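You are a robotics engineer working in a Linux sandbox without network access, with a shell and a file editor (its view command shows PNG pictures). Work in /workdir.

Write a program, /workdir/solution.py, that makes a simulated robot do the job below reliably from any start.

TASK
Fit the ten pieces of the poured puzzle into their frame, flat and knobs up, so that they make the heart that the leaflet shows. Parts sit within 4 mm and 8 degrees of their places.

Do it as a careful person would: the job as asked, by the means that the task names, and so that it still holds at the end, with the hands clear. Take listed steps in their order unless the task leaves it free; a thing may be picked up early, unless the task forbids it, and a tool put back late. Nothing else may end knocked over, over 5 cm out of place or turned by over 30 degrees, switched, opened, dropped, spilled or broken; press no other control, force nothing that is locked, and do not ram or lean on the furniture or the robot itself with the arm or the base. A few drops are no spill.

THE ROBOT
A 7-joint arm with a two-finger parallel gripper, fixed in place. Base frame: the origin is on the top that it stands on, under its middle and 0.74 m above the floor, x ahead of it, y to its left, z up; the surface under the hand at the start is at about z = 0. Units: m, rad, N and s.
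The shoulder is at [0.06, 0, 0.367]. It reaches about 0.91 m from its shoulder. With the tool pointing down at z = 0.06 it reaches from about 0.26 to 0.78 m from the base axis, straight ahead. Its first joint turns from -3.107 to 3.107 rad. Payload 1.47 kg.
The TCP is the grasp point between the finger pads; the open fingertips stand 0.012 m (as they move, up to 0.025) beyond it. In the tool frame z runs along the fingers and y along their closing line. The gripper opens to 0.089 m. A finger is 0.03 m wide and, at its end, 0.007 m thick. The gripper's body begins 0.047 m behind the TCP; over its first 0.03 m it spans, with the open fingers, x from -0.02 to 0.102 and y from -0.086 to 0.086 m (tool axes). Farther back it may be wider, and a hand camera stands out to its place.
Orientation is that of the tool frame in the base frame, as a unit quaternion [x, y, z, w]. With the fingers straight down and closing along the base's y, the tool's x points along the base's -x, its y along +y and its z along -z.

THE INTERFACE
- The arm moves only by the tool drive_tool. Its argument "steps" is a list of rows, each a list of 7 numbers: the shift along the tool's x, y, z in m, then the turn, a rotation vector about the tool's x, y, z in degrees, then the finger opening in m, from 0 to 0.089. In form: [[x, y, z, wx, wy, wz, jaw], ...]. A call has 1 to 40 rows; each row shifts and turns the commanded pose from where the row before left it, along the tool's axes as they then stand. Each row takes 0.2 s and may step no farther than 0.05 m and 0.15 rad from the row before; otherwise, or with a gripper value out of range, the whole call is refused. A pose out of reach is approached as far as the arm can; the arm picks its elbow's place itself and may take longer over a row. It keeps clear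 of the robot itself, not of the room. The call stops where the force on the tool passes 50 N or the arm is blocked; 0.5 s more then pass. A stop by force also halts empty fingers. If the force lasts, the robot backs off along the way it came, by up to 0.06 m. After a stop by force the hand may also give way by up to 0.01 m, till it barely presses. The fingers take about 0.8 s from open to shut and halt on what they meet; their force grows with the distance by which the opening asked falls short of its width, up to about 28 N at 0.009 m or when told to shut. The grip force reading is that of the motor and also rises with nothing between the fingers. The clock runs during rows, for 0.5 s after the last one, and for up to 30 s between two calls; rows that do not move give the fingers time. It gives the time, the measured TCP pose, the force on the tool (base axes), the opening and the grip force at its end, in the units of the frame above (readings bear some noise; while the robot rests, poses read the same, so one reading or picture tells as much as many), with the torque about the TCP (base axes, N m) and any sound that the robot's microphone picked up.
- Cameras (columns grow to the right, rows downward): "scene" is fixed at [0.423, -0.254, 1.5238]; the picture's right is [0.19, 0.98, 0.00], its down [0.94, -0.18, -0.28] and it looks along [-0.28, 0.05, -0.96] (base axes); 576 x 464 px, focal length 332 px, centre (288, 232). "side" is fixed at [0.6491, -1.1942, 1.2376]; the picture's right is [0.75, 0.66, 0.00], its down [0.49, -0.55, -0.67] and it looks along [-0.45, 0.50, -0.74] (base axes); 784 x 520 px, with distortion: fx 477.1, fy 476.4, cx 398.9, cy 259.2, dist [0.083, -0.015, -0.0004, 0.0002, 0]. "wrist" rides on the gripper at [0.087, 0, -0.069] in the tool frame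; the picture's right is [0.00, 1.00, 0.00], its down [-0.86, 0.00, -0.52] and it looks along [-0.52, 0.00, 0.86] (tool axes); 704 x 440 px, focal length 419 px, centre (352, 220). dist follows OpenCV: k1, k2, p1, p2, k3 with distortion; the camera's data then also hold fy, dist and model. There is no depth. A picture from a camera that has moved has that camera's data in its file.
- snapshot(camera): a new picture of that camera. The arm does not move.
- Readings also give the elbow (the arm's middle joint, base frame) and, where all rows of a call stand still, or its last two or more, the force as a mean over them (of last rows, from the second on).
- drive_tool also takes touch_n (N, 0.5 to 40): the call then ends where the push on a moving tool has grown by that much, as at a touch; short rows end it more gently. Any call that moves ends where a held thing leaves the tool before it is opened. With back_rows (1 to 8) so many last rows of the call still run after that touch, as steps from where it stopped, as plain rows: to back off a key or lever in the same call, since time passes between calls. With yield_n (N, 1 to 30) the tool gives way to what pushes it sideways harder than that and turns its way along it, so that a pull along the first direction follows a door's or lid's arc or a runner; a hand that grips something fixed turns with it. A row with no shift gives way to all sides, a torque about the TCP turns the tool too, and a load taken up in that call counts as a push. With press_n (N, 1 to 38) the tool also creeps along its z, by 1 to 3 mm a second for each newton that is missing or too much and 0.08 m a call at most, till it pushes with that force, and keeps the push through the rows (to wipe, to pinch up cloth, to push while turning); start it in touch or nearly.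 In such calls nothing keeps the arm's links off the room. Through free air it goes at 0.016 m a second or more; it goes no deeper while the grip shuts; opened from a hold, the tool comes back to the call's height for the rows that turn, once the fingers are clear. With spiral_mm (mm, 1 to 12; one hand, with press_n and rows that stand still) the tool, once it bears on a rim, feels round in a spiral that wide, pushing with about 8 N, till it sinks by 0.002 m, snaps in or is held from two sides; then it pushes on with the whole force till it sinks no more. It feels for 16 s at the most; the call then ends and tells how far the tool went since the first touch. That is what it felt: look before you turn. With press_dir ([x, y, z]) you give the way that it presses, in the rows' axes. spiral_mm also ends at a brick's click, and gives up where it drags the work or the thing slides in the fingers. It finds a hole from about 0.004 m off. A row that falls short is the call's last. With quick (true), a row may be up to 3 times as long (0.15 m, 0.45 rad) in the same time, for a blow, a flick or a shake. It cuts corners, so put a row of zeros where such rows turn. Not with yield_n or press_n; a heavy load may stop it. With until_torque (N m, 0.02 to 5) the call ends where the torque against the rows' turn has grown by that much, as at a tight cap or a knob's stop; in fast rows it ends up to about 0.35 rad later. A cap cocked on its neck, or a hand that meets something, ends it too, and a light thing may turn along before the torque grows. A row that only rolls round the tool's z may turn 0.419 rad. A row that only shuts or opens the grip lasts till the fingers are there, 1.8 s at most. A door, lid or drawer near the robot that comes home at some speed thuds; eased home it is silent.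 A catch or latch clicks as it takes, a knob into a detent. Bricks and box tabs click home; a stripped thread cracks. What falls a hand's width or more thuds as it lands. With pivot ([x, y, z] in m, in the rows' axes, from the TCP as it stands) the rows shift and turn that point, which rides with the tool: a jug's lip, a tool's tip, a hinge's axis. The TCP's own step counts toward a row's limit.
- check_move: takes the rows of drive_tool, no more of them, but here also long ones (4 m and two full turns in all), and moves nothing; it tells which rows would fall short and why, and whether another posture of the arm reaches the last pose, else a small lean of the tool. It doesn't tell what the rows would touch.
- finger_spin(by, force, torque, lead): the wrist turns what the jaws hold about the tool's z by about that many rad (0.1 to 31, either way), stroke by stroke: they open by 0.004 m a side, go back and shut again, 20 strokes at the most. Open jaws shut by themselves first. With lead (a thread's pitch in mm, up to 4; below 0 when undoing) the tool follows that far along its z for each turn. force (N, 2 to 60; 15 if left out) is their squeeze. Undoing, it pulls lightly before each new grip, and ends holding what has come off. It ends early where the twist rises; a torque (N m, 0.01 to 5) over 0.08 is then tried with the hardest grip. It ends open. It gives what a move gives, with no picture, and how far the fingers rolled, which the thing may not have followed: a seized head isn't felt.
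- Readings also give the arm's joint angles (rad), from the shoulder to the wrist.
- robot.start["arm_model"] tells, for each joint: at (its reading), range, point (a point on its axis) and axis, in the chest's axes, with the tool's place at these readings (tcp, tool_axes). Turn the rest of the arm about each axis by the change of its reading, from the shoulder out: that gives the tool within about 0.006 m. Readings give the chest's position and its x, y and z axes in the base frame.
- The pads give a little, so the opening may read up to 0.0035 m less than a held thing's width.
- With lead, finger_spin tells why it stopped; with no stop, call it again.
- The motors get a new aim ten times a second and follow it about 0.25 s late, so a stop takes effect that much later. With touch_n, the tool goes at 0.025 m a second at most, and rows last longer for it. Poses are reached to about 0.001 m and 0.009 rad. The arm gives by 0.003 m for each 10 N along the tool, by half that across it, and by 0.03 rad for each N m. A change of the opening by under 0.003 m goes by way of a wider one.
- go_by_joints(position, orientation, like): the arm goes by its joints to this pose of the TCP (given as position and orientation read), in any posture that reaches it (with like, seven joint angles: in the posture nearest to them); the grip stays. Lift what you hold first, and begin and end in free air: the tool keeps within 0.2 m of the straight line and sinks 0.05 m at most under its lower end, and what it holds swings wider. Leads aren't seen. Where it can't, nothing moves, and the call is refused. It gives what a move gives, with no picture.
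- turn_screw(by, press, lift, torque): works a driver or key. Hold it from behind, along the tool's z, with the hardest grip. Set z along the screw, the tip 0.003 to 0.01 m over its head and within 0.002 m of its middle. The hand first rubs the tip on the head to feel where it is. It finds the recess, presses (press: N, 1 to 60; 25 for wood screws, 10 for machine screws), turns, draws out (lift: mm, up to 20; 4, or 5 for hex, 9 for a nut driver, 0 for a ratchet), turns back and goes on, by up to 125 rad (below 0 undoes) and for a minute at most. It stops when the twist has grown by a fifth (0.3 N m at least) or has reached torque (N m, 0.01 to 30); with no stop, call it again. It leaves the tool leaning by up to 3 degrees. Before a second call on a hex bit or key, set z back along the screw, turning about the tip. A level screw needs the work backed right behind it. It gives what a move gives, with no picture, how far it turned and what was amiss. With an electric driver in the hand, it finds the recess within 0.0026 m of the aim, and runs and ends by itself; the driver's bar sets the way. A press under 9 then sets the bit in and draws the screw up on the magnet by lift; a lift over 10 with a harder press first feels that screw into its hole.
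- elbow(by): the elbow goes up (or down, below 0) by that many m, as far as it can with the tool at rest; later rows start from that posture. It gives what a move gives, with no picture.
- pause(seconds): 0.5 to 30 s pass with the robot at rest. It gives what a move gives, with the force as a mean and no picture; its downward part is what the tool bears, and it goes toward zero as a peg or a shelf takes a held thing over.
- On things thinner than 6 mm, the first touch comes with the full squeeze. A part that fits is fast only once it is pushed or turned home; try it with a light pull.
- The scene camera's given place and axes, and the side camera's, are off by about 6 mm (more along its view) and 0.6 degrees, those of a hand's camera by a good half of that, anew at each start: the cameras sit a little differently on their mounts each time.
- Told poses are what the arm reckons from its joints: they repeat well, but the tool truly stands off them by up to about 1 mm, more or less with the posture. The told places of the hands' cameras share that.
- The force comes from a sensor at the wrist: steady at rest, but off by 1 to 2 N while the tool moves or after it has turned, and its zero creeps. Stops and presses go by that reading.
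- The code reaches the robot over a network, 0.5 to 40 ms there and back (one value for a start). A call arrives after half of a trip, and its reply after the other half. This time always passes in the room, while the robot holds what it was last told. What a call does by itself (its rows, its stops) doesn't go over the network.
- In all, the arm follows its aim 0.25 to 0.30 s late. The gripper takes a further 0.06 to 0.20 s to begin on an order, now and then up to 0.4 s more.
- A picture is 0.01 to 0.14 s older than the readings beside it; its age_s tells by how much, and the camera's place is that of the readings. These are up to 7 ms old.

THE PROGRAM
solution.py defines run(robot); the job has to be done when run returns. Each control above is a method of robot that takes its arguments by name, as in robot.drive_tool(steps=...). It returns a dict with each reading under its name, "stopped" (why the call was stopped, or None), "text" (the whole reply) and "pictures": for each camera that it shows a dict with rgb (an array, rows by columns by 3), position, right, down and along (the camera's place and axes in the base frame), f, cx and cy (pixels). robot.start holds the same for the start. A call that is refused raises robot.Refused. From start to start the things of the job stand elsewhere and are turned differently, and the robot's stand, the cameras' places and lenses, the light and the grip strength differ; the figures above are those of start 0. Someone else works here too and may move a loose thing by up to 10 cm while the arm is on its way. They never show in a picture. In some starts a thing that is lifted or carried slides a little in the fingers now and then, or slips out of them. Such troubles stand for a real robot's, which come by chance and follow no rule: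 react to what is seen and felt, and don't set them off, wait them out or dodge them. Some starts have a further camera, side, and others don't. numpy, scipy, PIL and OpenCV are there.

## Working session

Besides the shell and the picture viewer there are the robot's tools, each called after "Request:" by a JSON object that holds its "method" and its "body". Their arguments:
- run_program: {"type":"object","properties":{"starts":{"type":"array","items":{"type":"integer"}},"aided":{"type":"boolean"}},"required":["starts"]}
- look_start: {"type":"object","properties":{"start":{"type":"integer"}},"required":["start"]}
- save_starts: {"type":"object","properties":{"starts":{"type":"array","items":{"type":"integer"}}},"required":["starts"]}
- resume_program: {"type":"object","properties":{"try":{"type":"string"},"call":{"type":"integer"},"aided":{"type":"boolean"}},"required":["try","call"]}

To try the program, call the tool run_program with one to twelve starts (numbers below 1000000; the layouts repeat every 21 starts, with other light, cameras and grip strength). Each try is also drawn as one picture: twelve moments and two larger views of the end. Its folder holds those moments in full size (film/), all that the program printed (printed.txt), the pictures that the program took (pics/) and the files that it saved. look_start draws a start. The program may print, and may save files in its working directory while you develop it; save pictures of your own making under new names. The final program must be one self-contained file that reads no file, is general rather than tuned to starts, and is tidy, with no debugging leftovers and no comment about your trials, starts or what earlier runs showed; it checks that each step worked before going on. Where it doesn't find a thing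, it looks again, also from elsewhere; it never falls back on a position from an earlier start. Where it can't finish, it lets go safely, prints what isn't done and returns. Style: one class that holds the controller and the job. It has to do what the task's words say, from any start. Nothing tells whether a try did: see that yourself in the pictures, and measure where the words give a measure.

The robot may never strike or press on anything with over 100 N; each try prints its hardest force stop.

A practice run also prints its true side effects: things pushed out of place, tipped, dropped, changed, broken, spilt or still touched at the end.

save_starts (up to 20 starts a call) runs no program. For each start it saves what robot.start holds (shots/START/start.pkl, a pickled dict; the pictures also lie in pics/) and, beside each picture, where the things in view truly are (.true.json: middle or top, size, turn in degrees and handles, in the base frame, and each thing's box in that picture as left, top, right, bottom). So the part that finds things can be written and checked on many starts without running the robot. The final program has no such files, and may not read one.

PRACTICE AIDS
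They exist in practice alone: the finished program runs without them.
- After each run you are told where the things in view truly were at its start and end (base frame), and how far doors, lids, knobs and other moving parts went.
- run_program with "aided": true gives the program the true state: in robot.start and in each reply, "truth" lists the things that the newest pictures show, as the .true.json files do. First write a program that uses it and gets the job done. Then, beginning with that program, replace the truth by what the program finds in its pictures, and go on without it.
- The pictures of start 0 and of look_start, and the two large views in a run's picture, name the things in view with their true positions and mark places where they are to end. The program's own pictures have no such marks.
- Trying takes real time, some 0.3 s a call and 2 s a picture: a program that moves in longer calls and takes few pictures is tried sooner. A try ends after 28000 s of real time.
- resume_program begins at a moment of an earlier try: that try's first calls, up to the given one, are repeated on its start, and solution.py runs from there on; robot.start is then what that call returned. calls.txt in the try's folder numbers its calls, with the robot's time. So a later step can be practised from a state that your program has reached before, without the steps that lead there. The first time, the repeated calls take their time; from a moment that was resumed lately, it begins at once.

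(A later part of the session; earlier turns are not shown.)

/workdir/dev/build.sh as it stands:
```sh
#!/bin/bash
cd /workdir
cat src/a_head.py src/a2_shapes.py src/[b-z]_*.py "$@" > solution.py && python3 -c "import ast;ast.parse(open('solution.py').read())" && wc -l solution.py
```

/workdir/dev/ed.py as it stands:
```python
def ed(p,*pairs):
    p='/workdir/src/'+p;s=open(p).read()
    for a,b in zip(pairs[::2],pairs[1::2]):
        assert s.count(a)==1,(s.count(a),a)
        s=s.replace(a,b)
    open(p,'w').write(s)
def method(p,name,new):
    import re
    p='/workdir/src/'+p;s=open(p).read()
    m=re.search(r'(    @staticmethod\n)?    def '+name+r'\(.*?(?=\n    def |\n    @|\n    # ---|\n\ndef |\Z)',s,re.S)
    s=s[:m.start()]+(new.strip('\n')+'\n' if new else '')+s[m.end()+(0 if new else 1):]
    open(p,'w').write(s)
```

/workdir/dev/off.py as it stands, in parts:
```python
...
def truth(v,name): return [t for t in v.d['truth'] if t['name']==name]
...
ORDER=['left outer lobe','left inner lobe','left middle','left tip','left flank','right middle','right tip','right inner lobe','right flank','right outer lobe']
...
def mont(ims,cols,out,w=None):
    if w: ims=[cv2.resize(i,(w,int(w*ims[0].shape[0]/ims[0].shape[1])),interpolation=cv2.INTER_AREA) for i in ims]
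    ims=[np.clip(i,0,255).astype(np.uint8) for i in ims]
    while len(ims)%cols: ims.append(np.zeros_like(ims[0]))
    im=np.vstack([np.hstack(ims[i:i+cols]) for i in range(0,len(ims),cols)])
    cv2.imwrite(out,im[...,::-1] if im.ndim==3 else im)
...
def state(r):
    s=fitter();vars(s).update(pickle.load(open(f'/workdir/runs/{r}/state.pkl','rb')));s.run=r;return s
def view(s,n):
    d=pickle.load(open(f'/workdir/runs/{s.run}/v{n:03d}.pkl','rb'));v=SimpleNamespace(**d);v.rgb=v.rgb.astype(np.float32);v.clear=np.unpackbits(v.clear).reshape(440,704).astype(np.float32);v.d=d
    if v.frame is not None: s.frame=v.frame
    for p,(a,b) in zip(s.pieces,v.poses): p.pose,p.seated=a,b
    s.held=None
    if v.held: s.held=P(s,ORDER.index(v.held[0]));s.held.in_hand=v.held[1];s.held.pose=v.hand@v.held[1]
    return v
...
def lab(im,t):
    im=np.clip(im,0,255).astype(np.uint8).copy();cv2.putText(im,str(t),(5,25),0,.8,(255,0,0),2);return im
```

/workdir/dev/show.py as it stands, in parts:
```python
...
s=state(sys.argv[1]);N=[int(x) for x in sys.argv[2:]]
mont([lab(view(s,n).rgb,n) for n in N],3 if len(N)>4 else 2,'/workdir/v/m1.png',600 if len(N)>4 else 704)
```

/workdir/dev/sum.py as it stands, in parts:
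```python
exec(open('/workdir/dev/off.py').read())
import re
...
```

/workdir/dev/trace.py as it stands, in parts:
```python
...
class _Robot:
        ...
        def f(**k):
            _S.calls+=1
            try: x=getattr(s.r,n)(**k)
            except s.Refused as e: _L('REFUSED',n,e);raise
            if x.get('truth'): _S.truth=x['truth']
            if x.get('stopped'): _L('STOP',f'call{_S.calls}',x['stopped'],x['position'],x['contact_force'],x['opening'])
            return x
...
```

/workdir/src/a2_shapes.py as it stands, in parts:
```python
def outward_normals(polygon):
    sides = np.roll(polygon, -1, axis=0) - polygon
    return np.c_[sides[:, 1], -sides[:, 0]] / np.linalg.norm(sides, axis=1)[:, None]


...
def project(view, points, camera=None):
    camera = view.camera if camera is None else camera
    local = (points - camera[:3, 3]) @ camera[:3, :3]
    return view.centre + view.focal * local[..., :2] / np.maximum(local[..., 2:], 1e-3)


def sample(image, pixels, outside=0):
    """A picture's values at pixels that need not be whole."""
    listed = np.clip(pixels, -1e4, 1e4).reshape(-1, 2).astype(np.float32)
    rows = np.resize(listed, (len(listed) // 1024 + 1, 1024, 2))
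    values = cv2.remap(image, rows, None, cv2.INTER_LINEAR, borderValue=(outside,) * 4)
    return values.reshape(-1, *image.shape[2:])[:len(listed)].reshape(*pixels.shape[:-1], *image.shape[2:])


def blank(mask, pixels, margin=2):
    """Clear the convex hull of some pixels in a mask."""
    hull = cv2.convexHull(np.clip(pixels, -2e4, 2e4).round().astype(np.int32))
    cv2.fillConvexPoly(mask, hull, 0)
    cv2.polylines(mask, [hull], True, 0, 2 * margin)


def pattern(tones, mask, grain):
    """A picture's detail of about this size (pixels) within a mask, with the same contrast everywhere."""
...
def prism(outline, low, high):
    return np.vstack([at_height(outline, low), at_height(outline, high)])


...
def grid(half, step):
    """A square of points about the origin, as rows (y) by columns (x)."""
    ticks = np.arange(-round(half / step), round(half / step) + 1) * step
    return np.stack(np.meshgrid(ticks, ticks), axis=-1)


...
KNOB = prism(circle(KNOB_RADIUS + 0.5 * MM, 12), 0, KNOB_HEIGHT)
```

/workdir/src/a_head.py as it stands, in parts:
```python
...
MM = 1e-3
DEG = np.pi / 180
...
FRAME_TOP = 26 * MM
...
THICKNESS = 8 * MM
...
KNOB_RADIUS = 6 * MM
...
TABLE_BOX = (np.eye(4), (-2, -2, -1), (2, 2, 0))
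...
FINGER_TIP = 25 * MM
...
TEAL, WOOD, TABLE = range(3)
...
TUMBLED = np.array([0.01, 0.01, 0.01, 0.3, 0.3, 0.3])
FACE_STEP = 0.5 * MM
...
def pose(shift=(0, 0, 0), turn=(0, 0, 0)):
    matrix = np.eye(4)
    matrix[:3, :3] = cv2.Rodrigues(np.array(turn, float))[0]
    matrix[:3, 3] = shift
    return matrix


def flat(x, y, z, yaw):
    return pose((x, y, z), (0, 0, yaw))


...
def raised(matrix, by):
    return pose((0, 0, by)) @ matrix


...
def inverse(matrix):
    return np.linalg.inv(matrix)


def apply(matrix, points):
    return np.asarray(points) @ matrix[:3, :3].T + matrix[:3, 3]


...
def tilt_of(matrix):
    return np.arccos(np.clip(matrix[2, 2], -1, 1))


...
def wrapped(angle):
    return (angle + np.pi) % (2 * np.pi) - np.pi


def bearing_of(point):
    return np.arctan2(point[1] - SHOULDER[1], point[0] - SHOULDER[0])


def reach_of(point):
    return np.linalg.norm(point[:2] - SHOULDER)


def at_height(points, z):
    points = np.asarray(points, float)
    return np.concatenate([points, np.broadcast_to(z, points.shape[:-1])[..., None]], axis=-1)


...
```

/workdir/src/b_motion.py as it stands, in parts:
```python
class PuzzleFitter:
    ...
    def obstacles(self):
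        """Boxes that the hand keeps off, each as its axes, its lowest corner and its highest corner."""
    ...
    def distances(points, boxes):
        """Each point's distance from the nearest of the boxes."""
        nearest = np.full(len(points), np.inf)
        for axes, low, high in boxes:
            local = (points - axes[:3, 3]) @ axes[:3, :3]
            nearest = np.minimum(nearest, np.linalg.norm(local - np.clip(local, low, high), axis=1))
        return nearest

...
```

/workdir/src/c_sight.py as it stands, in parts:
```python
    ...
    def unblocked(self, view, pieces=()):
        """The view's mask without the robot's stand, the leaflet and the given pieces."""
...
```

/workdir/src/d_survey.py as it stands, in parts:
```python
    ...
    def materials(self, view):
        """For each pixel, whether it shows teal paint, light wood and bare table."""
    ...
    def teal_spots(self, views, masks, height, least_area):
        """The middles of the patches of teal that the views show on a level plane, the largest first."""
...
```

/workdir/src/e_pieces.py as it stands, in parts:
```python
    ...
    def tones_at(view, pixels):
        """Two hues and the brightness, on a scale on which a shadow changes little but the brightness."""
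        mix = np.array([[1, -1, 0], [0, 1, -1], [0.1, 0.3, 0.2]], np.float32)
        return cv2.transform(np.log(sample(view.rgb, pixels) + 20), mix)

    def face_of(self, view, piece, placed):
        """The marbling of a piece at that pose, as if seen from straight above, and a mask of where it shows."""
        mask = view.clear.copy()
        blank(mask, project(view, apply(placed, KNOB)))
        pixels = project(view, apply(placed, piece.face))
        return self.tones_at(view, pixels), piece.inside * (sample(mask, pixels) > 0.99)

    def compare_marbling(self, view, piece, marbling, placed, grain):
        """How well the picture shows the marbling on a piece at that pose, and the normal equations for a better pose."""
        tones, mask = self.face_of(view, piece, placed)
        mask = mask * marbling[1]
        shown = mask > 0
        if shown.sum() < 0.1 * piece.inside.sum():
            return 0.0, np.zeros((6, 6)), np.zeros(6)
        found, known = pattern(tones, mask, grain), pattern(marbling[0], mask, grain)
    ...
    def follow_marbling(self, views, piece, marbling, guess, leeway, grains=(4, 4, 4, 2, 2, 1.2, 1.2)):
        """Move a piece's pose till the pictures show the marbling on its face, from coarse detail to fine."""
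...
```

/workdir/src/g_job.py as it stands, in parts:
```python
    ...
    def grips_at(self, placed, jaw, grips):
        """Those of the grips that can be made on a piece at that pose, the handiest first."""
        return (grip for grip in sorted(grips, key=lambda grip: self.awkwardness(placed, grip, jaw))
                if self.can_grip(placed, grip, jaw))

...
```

View /workdir/runs/015_start119/film.png

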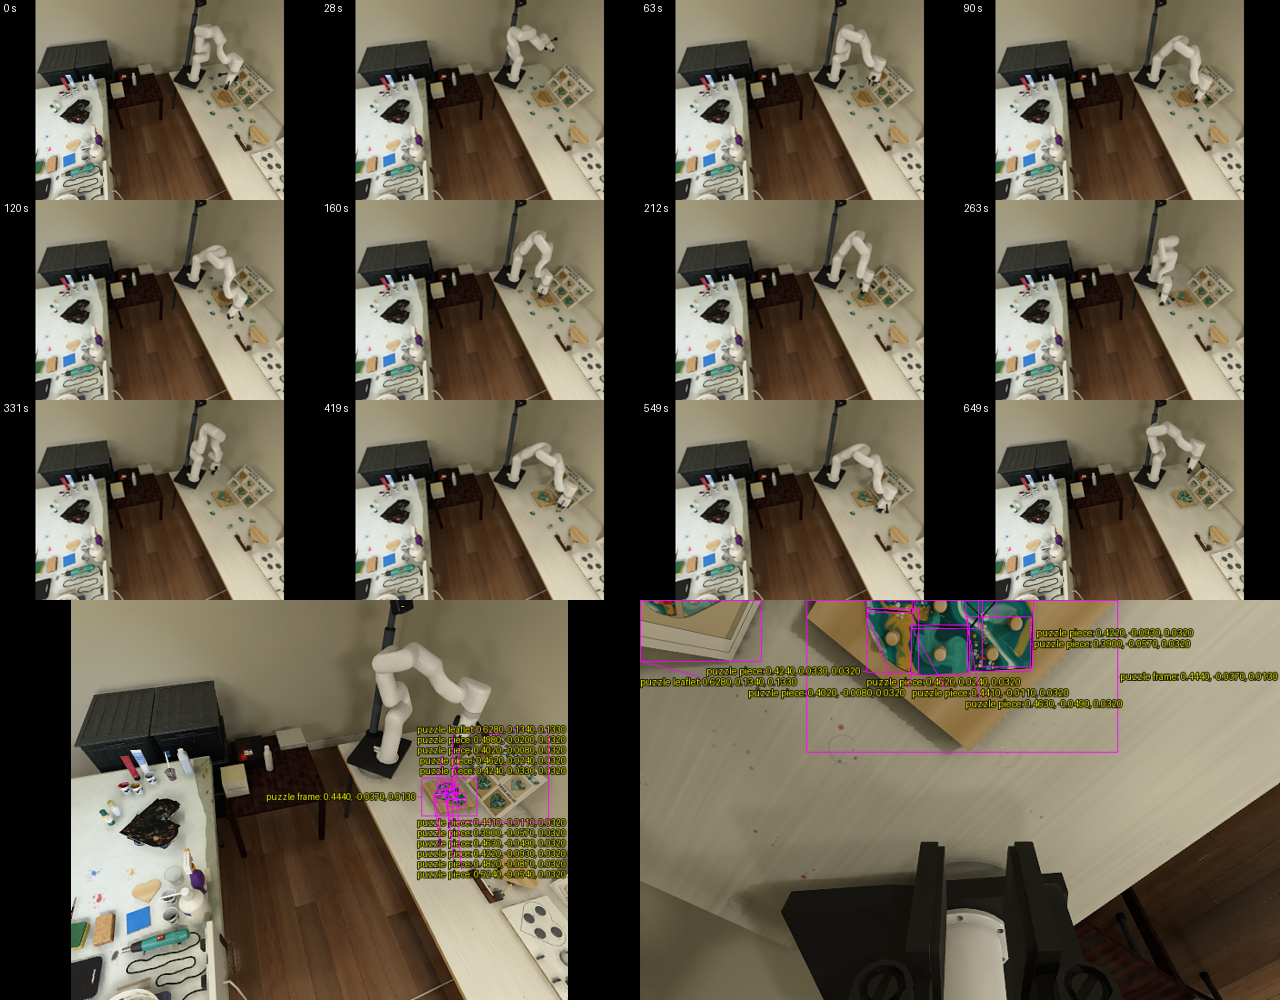

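```bash
cd /workdir && grep -v check_seat runs/015_start119/log.txt | grep -n -B9 -A32 "park -> False" | cut -c1-200; echo ......; grep -v check_seat runs/015_start119/log.txt | grep -B22 -A62 "locate -> True (673" | cut -c1-200
```

```text
98-inspect -> None 
99-in_the_way <p8> -> None 
100-advance <p8> @call127
101-  pick <p8> (1.6 -0.7 30.4 y-25.0 t18.0) @call127
102-    follow_marbling [#45] <p8> s=0.99 [-0.35 -0.36 -0.37 -0.71 -0.16  1.19]
103-    fit_piece #45 <p8> s=0.88 [-0.07  0.14 -0.14 -0.7  -0.58  0.1 ]
104-    fit_piece #46 <p8> s=0.69 [-0.31  0.67  0.06  0.2  -0.02  3.02]
105-  pick -> True [ 6.71 -0.48 30.72]
106-  park [(0.0 0.0 27.0 y15.0 t0.0) (0.0 0.0 27.0 y0.0 t0.0)..22] @call135
107:  park -> False 
108-advance -> False 
109-locate <p8> @call138
110-  search_marbling #47 <p8> [ 260. -240.   66.] 0.1500 -> (260.4 -238.9 6.0 y-23.1 t0.6)s=0.96 
111-  measure_closely <p8> [ 260.35 -238.87    5.98] @call141
112-    search_marbling #48 <p8> [ 260.35 -238.87    5.98] 0.0300 -> (260.7 -239.6 7.1 y-23.1 t0.4)s=0.97 
113-    follow_marbling [#48] <p8> s=0.97 [-0.01  0.01 -0.06  0.02  0.46  0.12]
114-    search_marbling #49 <p8> [ 260.35 -238.87    5.98] 0.0300 -> (260.8 -240.0 7.8 y-23.2 t1.9)s=0.97 
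115-    follow_marbling [#48 #49] <p8> s=0.97 [ -0.02   0.23   0.67  -9.3  -17.2    0.56]
116-    follow_marbling [#48 #49] <p8> s=0.97 [-0.02 -0.   -0.08  0.64 -0.17  0.35]
117-  measure_closely -> True (260.8 -239.8 8.0 y-23.2 t0.0)
118-locate -> True (260.8 -239.8 8.0 y-23.2 t0.0)
119-inspect @call146
120-  fit_frame #50 s=1.00 [ 0.03  0.14  0.31  0.2   1.57 -0.24]
121-inspect -> None 
122-in_the_way <p8> -> None 
123-advance <p8> @call149
124-  pick <p8> (0.0 0.0 27.0 y30.0 t0.0) @call149
125-    follow_marbling [#51] <p8> s=0.96 [-0.47 -0.44 -0.59  0.66  0.31  0.99]
126-    fit_piece #51 <p8> s=0.92 [ 0.43  0.26  0.59 -0.54  0.22  1.6 ]
127-    fit_piece #52 <p8> s=0.79 [-0.32  0.15  0.02 -0.04  0.1  -2.42]
128-  pick -> False 
129-advance -> False 
130-locate <p8> @call158
131-  search_marbling #53 <p8> [ 260.04 -239.75   65.15] 0.1500 -> (257.2 -237.5 5.8 y-23.1 t0.4)s=0.96 
132-  measure_closely <p8> [ 257.19 -237.48    5.83] @call160
133-    search_marbling #54 <p8> [ 257.19 -237.48    5.83] 0.0300 -> (257.9 -238.1 6.9 y-23.1 t0.3)s=0.97 
134-    follow_marbling [#54] <p8> s=0.97 [-0.01  0.01 -0.06 -0.02  0.34  0.12]
135-    search_marbling #55 <p8> [ 257.19 -237.48    5.83] 0.0300 -> (257.7 -238.8 7.6 y-23.2 t1.8)s=0.97 
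136-    follow_marbling [#54 #55] <p8> s=0.97 [  0.07   0.41   1.25  -0.04 -15.6    0.3 ]
137-    follow_marbling [#54 #55] <p8> s=0.97 [-0.03  0.   -0.13  0.96 -0.41  0.49]
138-  measure_closely -> True (258.0 -238.5 8.0 y-23.2 t0.0)
139-locate -> True (258.0 -238.5 8.0 y-23.2 t0.0)
......
  insert -> True 
advance -> True 
inspect @call291
  fit_frame #96 s=1.00 [-0.21 -0.01  0.38 -0.03  1.57  0.07]
inspect -> None 
in_the_way <p1> -> None 
advance <p1> @call294
  pick <p1> (0.0 0.0 27.0 y135.0 t0.0) @call294
    follow_marbling [#97] <p1> s=0.94 [ 0.19  0.26  0.11  0.   -0.42 -0.63]
    fit_piece #97 <p1> s=0.91 [-0.43  0.16  0.26 -0.07  0.03 11.08]
    fit_piece #98 <p1> s=0.76 [ 0.11 -0.51  0.02  0.01  0.02 -0.93]
  pick -> False 
advance -> False 
locate <p1> @call304
  search_marbling #99 <p1> [ 670.77 -232.88   65.74] 0.1500 -> (671.0 -232.2 5.7 y156.3 t1.3)s=0.89 
  measure_closely <p1> [ 671.04 -232.17    5.73] @call306
    search_marbling #100 <p1> [ 671.04 -232.17    5.73] 0.0300 -> (672.1 -232.6 7.7 y156.2 t1.5)s=0.93 
    follow_marbling [#100] <p1> s=0.92 [-0.01  0.   -0.15 -6.72  9.3  -0.03]
    search_marbling #101 <p1> [ 671.04 -232.17    5.73] 0.0300 -> (673.2 -233.8 9.0 y155.9 t1.6)s=0.89 
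    follow_marbling [#100 #101] <p1> s=0.87 [ 0.72 -0.78  2.71 -2.84 82.22  6.09]
    follow_marbling [#100 #101] <p1> s=0.86 [-0.07  0.01  0.15 -0.24  2.98 -3.46]
  measure_closely -> True (673.0 -232.8 11.7 y156.3 t3.5)
locate -> True (673.0 -232.8 11.7 y156.3 t3.5)
inspect @call311
  fit_frame #102 s=1.00 [ 0.16  0.17  0.17  0.16  1.69 -0.03]
inspect -> None 
in_the_way <p1> -> None 
advance <p1> @call313
  pick <p1> (0.0 0.0 27.0 y180.0 t0.0) @call313
    follow_marbling [#103] <p1> s=0.92 [-0.41  0.3   0.1   0.37 -2.81 -4.8 ]
    fit_piece #103 <p1> s=0.74 [-0.15 -0.4  -0.19 -0.01 -0.09 23.48]
    fit_piece #104 <p1> s=0.65 [-0.42 -0.77 -0.03 -0.08  0.03 18.59]
  pick -> True [ 0.63 -0.76 27.61]
  park [(0.0 0.0 27.0 y135.0 t0.0) (0.0 0.0 27.0 y150.0 t0.0)..22] @call320
    follow_held #105 -> True [0.84 0.77 0.77 0.77 0.14 0.59] 
      STOP call324 stopped in row 5: the force on the tool changed by as much as was asked; the commanded pose now lies on the row's line, as far along as the tool got [0.6195, -0.2008, 0.039] [0.1, 0
    lower (619.1 -200.5 35.6 y-19.7 t0.1) -> 0.0034 
  park -> True 
advance -> True 
inspect @call326
  fit_frame #106 s=1.00 [-0.21 -0.1   0.06 -0.12  1.47 -0.05]
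inspect -> None 
in_the_way <p1> -> None 
advance <p1> @call328
  pick <p1> (0.0 0.0 27.0 y135.0 t0.0) @call328
    follow_marbling [#107] <p1> s=0.94 [  0.77   0.53   0.24  -0.15  -0.46 -17.65]
    fit_piece #107 <p1> s=0.89 [-0.43  0.17  0.27 -0.1   0.06 10.94]
    fit_piece #108 <p1> s=0.75 [ 0.12 -0.57  0.03  0.01  0.03 -0.08]
  pick -> True [-0.38 -0.32 27.46]
  insert @call336
    STOP call337 stopped in row 15: the held thing left the tool; the commanded pose is now the measured one [0.5746, -0.1019, 0.0931] [-0.3, 0.1, -0.2] 0.0
  insert -> False 
advance -> False 
locate <p1> @call340
  search_marbling #109 <p1> [ 574.73 -101.82   65.71] 0.1500 -> (590.7 -133.2 6.9 y-162.1 t0.4)s=0.87 
  measure_closely <p1> [ 590.7  -133.17    6.91] @call343
    search_marbling #110 <p1> [ 590.7  -133.17    6.91] 0.0300 -> (591.4 -132.7 7.6 y-162.1 t0.8)s=0.88 
    follow_marbling [#110] <p1> s=0.86 [  0.13  -0.18  -1.06 -32.8   -5.93  -2.13]
    search_marbling #111 <p1> [ 590.7  -133.17    6.91] 0.0300 -> (591.3 -133.9 7.7 y-162.2 t0.5)s=0.88 
    follow_marbling [#110 #111] <p1> s=0.84 [ -0.42  -0.67   1.24 -54.64  -0.08   2.3 ]
    follow_marbling [#110 #111] <p1> s=0.83 [ 0.02  0.   -0.13 -0.63 -1.08  1.52]
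  measure_closely -> True (591.5 -133.1 8.0 y-162.0 t0.0)
locate -> True (591.5 -133.1 8.0 y-162.0 t0.0)
inspect @call348
  fit_frame #112 s=1.00 [0.05 0.07 0.35 0.09 1.6  0.29]
inspect -> None 
in_the_way <p1> -> None 
advance <p1> @call350
  pick <p1> (0.0 0.0 27.0 y120.0 t0.0) @call350
    follow_marbling [#113] <p1> s=0.92 [-0.1  -0.31  0.18 -0.22 -0.2  -2.53]
    fit_piece #113 <p1> s=0.90 [-0.28  0.09  0.15 -0.17  0.11  9.21]
    fit_piece #114 <p1> s=0.77 [-0.13 -0.36  0.01  0.01 -0.01 -0.96]
  pick -> True [-0.51 -0.3  27.39]
  insert @call358
    follow_held #115 -> True [0.85 0.78 0.78 0.77 0.01 0.68] 
    fit_frame #115 s=0.98 [ 0.08 -0.19 -0.08 -1.78 -0.91  0.18]
    roomiest_pose <p1> 0.0025 -> (-31.8 56.6 2.0 y0.4 t0.0) [-0.32  0.23  0.    0.    0.    7.85] room 1.02
    hover (-31.8 56.6 2.0 y0.4 t0.0) @call360
      follow_held #116 -> True [0.84 0.78 0.78 0.78 0.08 0.65] 
      fit_frame #116 s=0.94 [ 0.05 -0.45 -0.28 -0.54 -2.84  0.56]
      follow_held #117 -> True [0.84 0.78 0.78 0.78 0.09 0.66] 
      fit_frame #117 s=0.95 [-0.    0.17 -0.15 -0.32 -2.79  0.07]
      follow_held #118 -> True [0.85 0.78 0.78 0.79 0.37 0.69] 
      fit_frame #118 s=0.95 [ 0.03 -0.04 -0.16 -0.35 -2.69 -0.13]
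      follow_held #119 -> True [0.84 0.76 0.76 0.77 0.38 0.67] 
```

```bash
cd /workdir && sed -n '130,139p;152,159p;298,305p' runs/015_start119/calls.txt | tr '\n' ';'; cat > solution.py <<'EOF'
def run(robot):
    r = robot.start
    print({k: r[k] for k in ("opening", "gripper_force", "position", "stopped")})
    for i in range(4):
        r = robot.drive_tool(steps=[[0]*7])
        print(r["opening"], r["gripper_force"])
EOF
```

```text
130 225.1 s snapshot;131 226.0 s drive_tool;132 227.6 s drive_tool;133 229.0 s drive_tool;134 229.0 s snapshot;135 231.0 s drive_tool;136 233.6 s drive_tool;137 235.0 s drive_tool;138 236.6 s drive_tool;139 238.4 s drive_tool;152 261.9 s drive_tool;153 263.5 s drive_tool;154 264.9 s drive_tool;155 264.9 s snapshot;156 266.9 s drive_tool;157 268.3 s drive_tool;158 269.9 s drive_tool;159 272.5 s drive_tool;298 489.5 s drive_tool;299 491.1 s drive_tool;300 492.5 s drive_tool;301 492.5 s snapshot;302 494.6 s drive_tool;303 495.9 s drive_tool;304 497.5 s drive_tool;305 500.1 s drive_tool;
```

Request:
{"method": "resume_program", "body": {"try": "015_start119", "call": 136}}

```text
start 119: the program ran to its end; ended at 237 s after 4 calls; force stops 0; side effects: none; picture: runs/016_start119/film.png
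truly, at the start (base frame, m): puzzle frame middle [0.444, -0.037, 0.013], turned -47.0 degrees; puzzle piece middle [0.766, -0.204, 0.012], turned 149.0 degrees; puzzle piece middle [0.673, -0.231, 0.012], turned 150.0 degrees; puzzle piece middle [0.324, -0.176, 0.012], turned -143.0 degrees; puzzle piece middle [0.386, 0.144, 0.012], turned 118.0 degrees; puzzle piece middle [0.31, 0.078, 0.012], turned -69.0 degrees; puzzle piece middle [0.219, 0.237, 0.012], turned 91.0 degrees; puzzle piece middle [0.598, -0.136, 0.012], turned -76.0 degrees; puzzle piece middle [0.399, -0.301, 0.012], turned 142.0 degrees; puzzle piece middle [0.185, -0.06, 0.012], turned -1.0 degrees; puzzle piece middle [0.588, -0.373, 0.012], turned 115.0 degrees; puzzle leaflet middle [0.628, 0.134, 0.133], turned -45.0 degrees
truly, at the end (base frame, m): puzzle frame middle [0.444, -0.037, 0.013], turned -47.0 degrees; puzzle piece middle [0.766, -0.204, 0.012], turned 149.0 degrees; puzzle piece middle [0.673, -0.231, 0.012], turned 150.0 degrees; puzzle piece middle [0.324, -0.176, 0.012], turned -143.0 degrees; puzzle piece middle [0.39, -0.057, 0.032], turned -47.0 degrees; puzzle piece middle [0.402, -0.008, 0.032], turned -47.0 degrees; puzzle piece middle [0.219, 0.237, 0.012], turned 91.0 degrees; puzzle piece middle [0.422, -0.093, 0.032], turned -47.0 degrees; puzzle piece middle [0.399, -0.301, 0.012], turned 142.0 degrees; puzzle piece middle [0.262, -0.245, 0.012], turned -23.0 degrees; puzzle piece middle [0.588, -0.373, 0.012], turned 115.0 degrees
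{'opening': 0.0, 'gripper_force': 17.7, 'position': [0.2618, -0.2431, 0.0972], 'stopped': None}
0.0 17.6
0.0 18.6
0.0 18.4
0.0 17.7
```

```bash
cd /workdir && dev/build.sh && cp -r src src_bak15 && cat > /tmp/e1.py <<'EOF'
exec(open('/workdir/dev/ed.py').read())
method('e_pieces.py','face_of','''
    def face_of(self, view, piece, placed):
        """The marbling of a piece at that pose, as if seen from straight above, and a mask of where it shows.

        The paint runs through the piece, so its back shows the same marbling.
        """
        mask = view.clear.copy()
        if seen_from_behind(view, placed):
            placed = placed @ pose((0, 0, -THICKNESS))
        else:
            blank(mask, project(view, apply(placed, KNOB)))
        pixels = project(view, apply(placed, piece.face))
        return self.tones_at(view, pixels), piece.inside * (sample(mask, pixels) > 0.99)
''')
method('e_pieces.py','search_marbling','''
    def search_marbling(self, view, piece, planes, radius):
        """The best fit of a piece's marbling, at any turn, around the origin of any of the planes."""
        step, half = 3 * FACE_STEP, 35
        known = pattern(*piece.marbling, 3) * piece.marbling[1][..., None]
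        stamps = {}
        for yaw in np.arange(0, 360, 8) * DEG:
            local = grid(half * step, step) @ flat(0, 0, 0, yaw)[:2, :2]
            stamps[yaw] = sample(known, (local - piece.face[0, 0, :2]) / FACE_STEP)
        points = at_height(grid(radius + half * step, step), 0)
        guesses = []
        for plane in planes:
            pixels = project(view, apply(plane, points))
            shares = sample(self.materials(view), pixels)
            mask = sample(view.clear, pixels) * cv2.dilate(shares[..., TEAL], np.ones((15, 15)))
            mask *= 1 - 0.95 * cv2.morphologyEx(shares[..., TABLE], cv2.MORPH_OPEN, np.ones((9, 9)))
            found = pattern(self.tones_at(view, pixels), mask, 1) * mask[..., None]
            face = plane @ pose((0, 0, THICKNESS * seen_from_behind(view, plane)))
            for yaw, stamp in stamps.items():
                _, match, _, (column, row) = cv2.minMaxLoc(cv2.matchTemplate(found, stamp, cv2.TM_CCORR))
                guesses.append((match, face @ flat(*points[row + half, column + half], yaw)))
        guesses.sort(key=lambda guess: -guess[0])
        fits = [self.follow_marbling([view], piece, piece.marbling, guess, TUMBLED) for _, guess in guesses[:12]]
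        return max(fits, key=lambda fit: fit.score)
''')
ed('a2_shapes.py','''def sample(image''','''def seen_from_behind(view, placed):
    return (view.camera[:3, 3] - placed[:3, 3]) @ placed[:3, 2] < 0


def level_planes(point):
    """Planes at a point in which a piece's face may lie: on the table, on the frame and on other pieces."""
    return [pose((*point[:2], height)) for height in (THICKNESS, FRAME_TOP + 5 * MM, FRAME_TOP + 20 * MM)]


def slanted_planes(point):
    """Planes through a point at all slants, either way up."""
    return [flat(*point, yaw * 2 * np.pi / count) @ pose(turn=((slant + flip) * DEG, 0, 0))
            for slant, count in ((0, 1), (28, 8), (45, 12), (58, 16)) for yaw in range(count) for flip in (0, 180)]


def sample(image''')
EOF
python3 /tmp/e1.py && cat > /tmp/t2.py <<'EOF'
exec(open('/workdir/dev/off.py').read())
s=state('013_start8');ims=[]
for n in (27,41,42,43,247,248,249):
    v=view(s,n);v.materials=None
    lost=[p for p in s.pieces if p.pose is None]
    sp=s.teal_spots([v],[s.unblocked(v,[p for p in s.pieces if p.pose is not None])],.02,.00015)
    print(n,[p.name for p in lost],[x*1e3 for x in sp])
    im=v.rgb.copy()
    for p in lost:
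        print('   truth',[t for t in v.truth if t['name']=='puzzle piece'][ORDER.index(p.name)] if len(truth(v,'puzzle piece'))==10 else '')
        for x in sp[:1]:
            t=time.time();f=s.search_marbling(v,p,slanted_planes(x),.03);print('   ',p.name,round(f.score,2),f.pose[:3,3]*1e3,f.pose[:3,2],round(time.time()-t,1))
            if f.score>.5: cv2.polylines(im,[project(v,apply(f.pose,at_height(p.outline,z))).round().astype(np.int32) for z in (0,-THICKNESS)],True,(255,0,0))
    ims.append(lab(im,n))
mont(ims[:6],3,'v/m1.png',600)
EOF
python3 /tmp/t2.py | cut -c1-250
```

```text
1338 solution.py
27 ['left tip'] [array([359.57, 142.9 ,  20.  ])]
   truth {'name': 'puzzle piece', 'centre': [0.359, 0.144, 0.004], 'size': [0.045, 0.07, 0.024], 'yaw': -160.0, 'tilt': 129, 'foot_top_z': [-0.035, 0.044]}
    left tip 0.9 [355.97 144.77  13.72] [-0.61  0.47 -0.63] 12.3
41 ['left tip'] [array([358.27, 145.55,  20.  ])]
   truth {'name': 'puzzle piece', 'centre': [0.359, 0.144, 0.004], 'size': [0.045, 0.07, 0.024], 'yaw': -160.0, 'tilt': 129, 'foot_top_z': [-0.035, 0.044]}
    left tip 0.91 [356.32 145.45  14.26] [-0.61  0.48 -0.63] 10.2
42 ['left tip'] [array([356.12, 143.52,  20.  ])]
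   truth {'name': 'puzzle piece', 'centre': [0.359, 0.144, 0.004], 'size': [0.045, 0.07, 0.024], 'yaw': -160.0, 'tilt': 129, 'foot_top_z': [-0.035, 0.044]}
    left tip 0.88 [356.19 145.15  13.69] [-0.61  0.48 -0.63] 10.6
43 ['left tip'] [array([357.53, 145.92,  20.  ])]
   truth {'name': 'puzzle piece', 'centre': [0.359, 0.144, 0.004], 'size': [0.045, 0.07, 0.024], 'yaw': -160.0, 'tilt': 129, 'foot_top_z': [-0.035, 0.044]}
    left tip 0.92 [356.55 145.37  14.08] [-0.61  0.48 -0.63] 12.0
247 ['left tip', 'left middle'] [array([369.58, 148.92,  20.  ]), array([ 361.45, -106.55,   20.  ])]
   truth {'name': 'puzzle piece', 'centre': [0.373, 0.145, 0.004], 'size': [0.045, 0.07, 0.024], 'yaw': -165.0, 'tilt': 129, 'foot_top_z': [-0.035, 0.043]}
    left tip 0.66 [367.67 146.6   11.83] [-0.56  0.54 -0.62] 10.5
   truth {'name': 'puzzle piece', 'centre': [0.353, -0.102, 0.029], 'size': [0.043, 0.066, 0.024], 'yaw': -80.0, 'tilt': 29, 'foot_top_z': [-0.001, 0.058]}
    left middle 0.26 [360.67 157.31  14.42] [-0.78  0.33  0.53] 11.0
248 ['left tip', 'left middle'] [array([ 350.73, -101.18,   20.  ]), array([362.75, 121.25,  20.  ])]
   truth {'name': 'puzzle piece', 'centre': [0.373, 0.145, 0.004], 'size': [0.045, 0.07, 0.024], 'yaw': -165.0, 'tilt': 129, 'foot_top_z': [-0.035, 0.043]}
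    left tip 0.55 [371.71 -76.41  45.3 ] [-0.26  0.79 -0.56] 10.1
   truth {'name': 'puzzle piece', 'centre': [0.353, -0.102, 0.029], 'size': [0.043, 0.066, 0.024], 'yaw': -80.0, 'tilt': 29, 'foot_top_z': [-0.001, 0.058]}
    left middle 0.63 [ 356.18 -105.63   23.63] [-0.31 -0.38  0.87] 10.3
249 ['left tip', 'left middle'] []
   truth {'name': 'puzzle piece', 'centre': [0.373, 0.145, 0.004], 'size': [0.045, 0.07, 0.024], 'yaw': -165.0, 'tilt': 129, 'foot_top_z': [-0.035, 0.043]}
   truth {'name': 'puzzle piece', 'centre': [0.353, -0.102, 0.029], 'size': [0.043, 0.066, 0.024], 'yaw': -80.0, 'tilt': 29, 'foot_top_z': [-0.001, 0.058]}
```

View /workdir/v/m1.png

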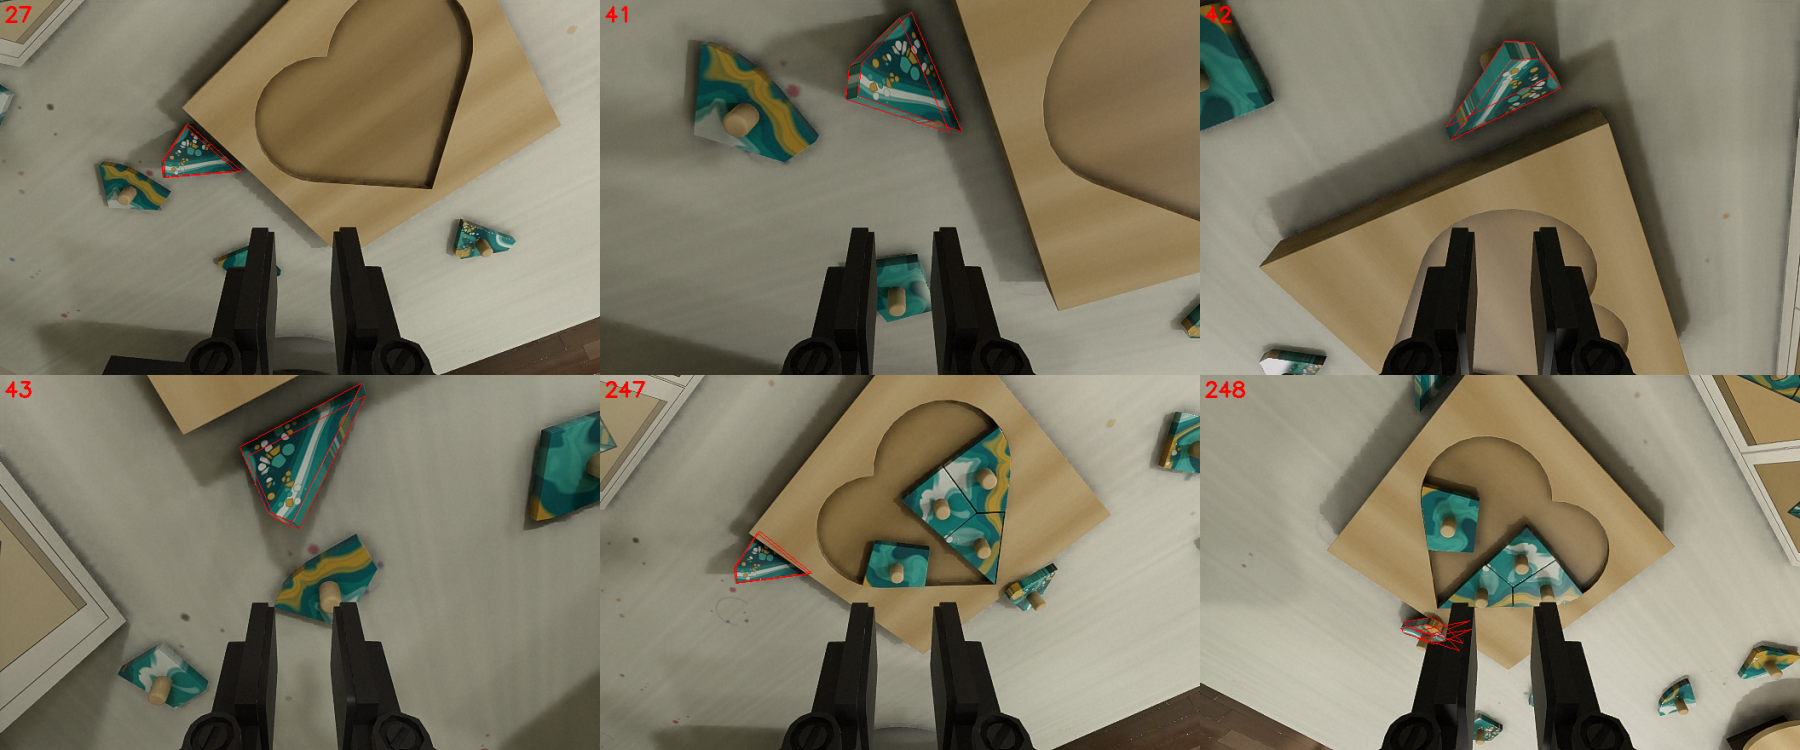

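```bash
cd /workdir && cat > /tmp/t3.py <<'EOF'
exec(open('/workdir/dev/off.py').read())
def rim_grips():
    return [flat(0,0,-THICKNESS/2,yaw)@pose(turn=(0,-np.pi/2,0))@flat(0,0,-KNOB_RADIUS-3*MM-FINGER_TIP,side*np.pi/2) for yaw,side in product(np.arange(0,360,15)*DEG,(1,-1))]
def lowest(p,M): return apply(M,prism(p.outline,-THICKNESS,0))[:,2].min()
def steeper(p,M,a):
    ax=np.cross(M[:3,2],(0,0,1));ax/=np.linalg.norm(ax)
    P=apply(M,at_height(p.outline,-THICKNESS/2));top=(P[P[:,2].argmax()]*3+M[:3,3])/4
    N=pose(top,ax*a)@pose(-top)@M
    return raised(N,lowest(p,M)-lowest(p,N))
rng=np.random.default_rng(0);R=[]
for r in (105,106,107,109,111,113):
    s=state(f'015_start{r}');v=view(s,45);s.held=None
    for p in s.pieces:
        old=p.pose;N=outward_normals(p.outline);d=np.sum(N*p.outline,1)
        t=np.c_[-N[:,1],N[:,0]];ok=(np.sum(t*p.outline,1)<0)&(np.sum(t*np.roll(p.outline,-1,0),1)>0)
        L=np.linalg.norm(np.roll(p.outline,-1,0)-p.outline,axis=1)*ok
        if r==105: print(p.name,[(round(x*1e3),round(l*1e3)) for x,l in zip(d[ok],L[ok])])
        k=rng.choice(len(L),p=L**2/(L**2).sum());th=np.arctan2(.016,d[k]-.006)
        M=pose(turn=(0,-th+np.pi,0))@flat(0,0,0,-np.arctan2(*N[k][::-1]))
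        M=flat(0,0,0,rng.uniform(0,7))@M;M=raised(M,-lowest(p,M))
        while True:
            x=apply(s.frame,(*rng.uniform(-.2,.2,2),0));p.pose=None
            x[2]=.01
            if s.distances(x[None],[b for b in s.obstacles() if b is not TABLE_BOX])[0]>.035 and reach_of(x)>.25 and apply(inverse(s.frame),x)[1]<.11: break
        M[:2,3]=x[:2];p.pose=M;res=[]
        for a in (0,15,30):
            Q=steeper(p,M,a*DEG)
            G=[g for g in rim_grips() if (Q@g)[2,2]<-.4 and (Q@g)[2,2]<-.75*np.sin(tilt_of(Q))]
            g=next(s.grips_at(Q,.034,G),None);res.append(g is not None)
        R.append(res);p.pose=old
        if not res[0]: print(r,p.name,round(th/DEG),round(reach_of(x),2),round(wrapped(np.arctan2(M[1,2],M[0,2])-bearing_of(x))/DEG),res,round(apply(M,KNOB)[:,2].min()*1e3))
print(np.mean(np.maximum.accumulate(R,1),0))
EOF
python3 /tmp/t3.py | cut -c1-250
```

```text
left tip [(17, 62), (15, 69), (22, 39)]
right tip [(17, 71), (28, 22), (25, 34), (18, 67)]
105 right tip 53 0.54 21 [False, True, True] 0
left flank [(21, 40), (27, 39), (22, 48), (25, 45)]
right flank [(30, 22), (20, 32), (20, 11), (24, 47), (20, 47)]
right middle [(18, 50), (25, 34), (19, 47), (23, 40)]
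left middle [(16, 66), (24, 42), (27, 10), (18, 49)]
left outer lobe [(20, 45), (26, 10), (22, 42), (19, 11), (20, 11)]
105 left outer lobe 45 0.56 24 [False, True, True] 0
right outer lobe [(19, 47), (18, 11), (18, 11), (19, 46)]
left inner lobe [(18, 42), (31, 9), (17, 11), (17, 11), (20, 41)]
right inner lobe [(24, 27), (21, 41), (20, 46), (21, 11), (21, 11)]
106 left flank 37 0.37 148 [False, True, True] 0
109 right outer lobe 50 0.28 -73 [False, True, True] 0
111 left tip 46 0.39 -76 [False, True, True] 0
111 left flank 47 0.59 -19 [False, True, True] 0
113 right middle 52 0.5 143 [False, True, True] 0
[0.88 1.   1.  ]
```

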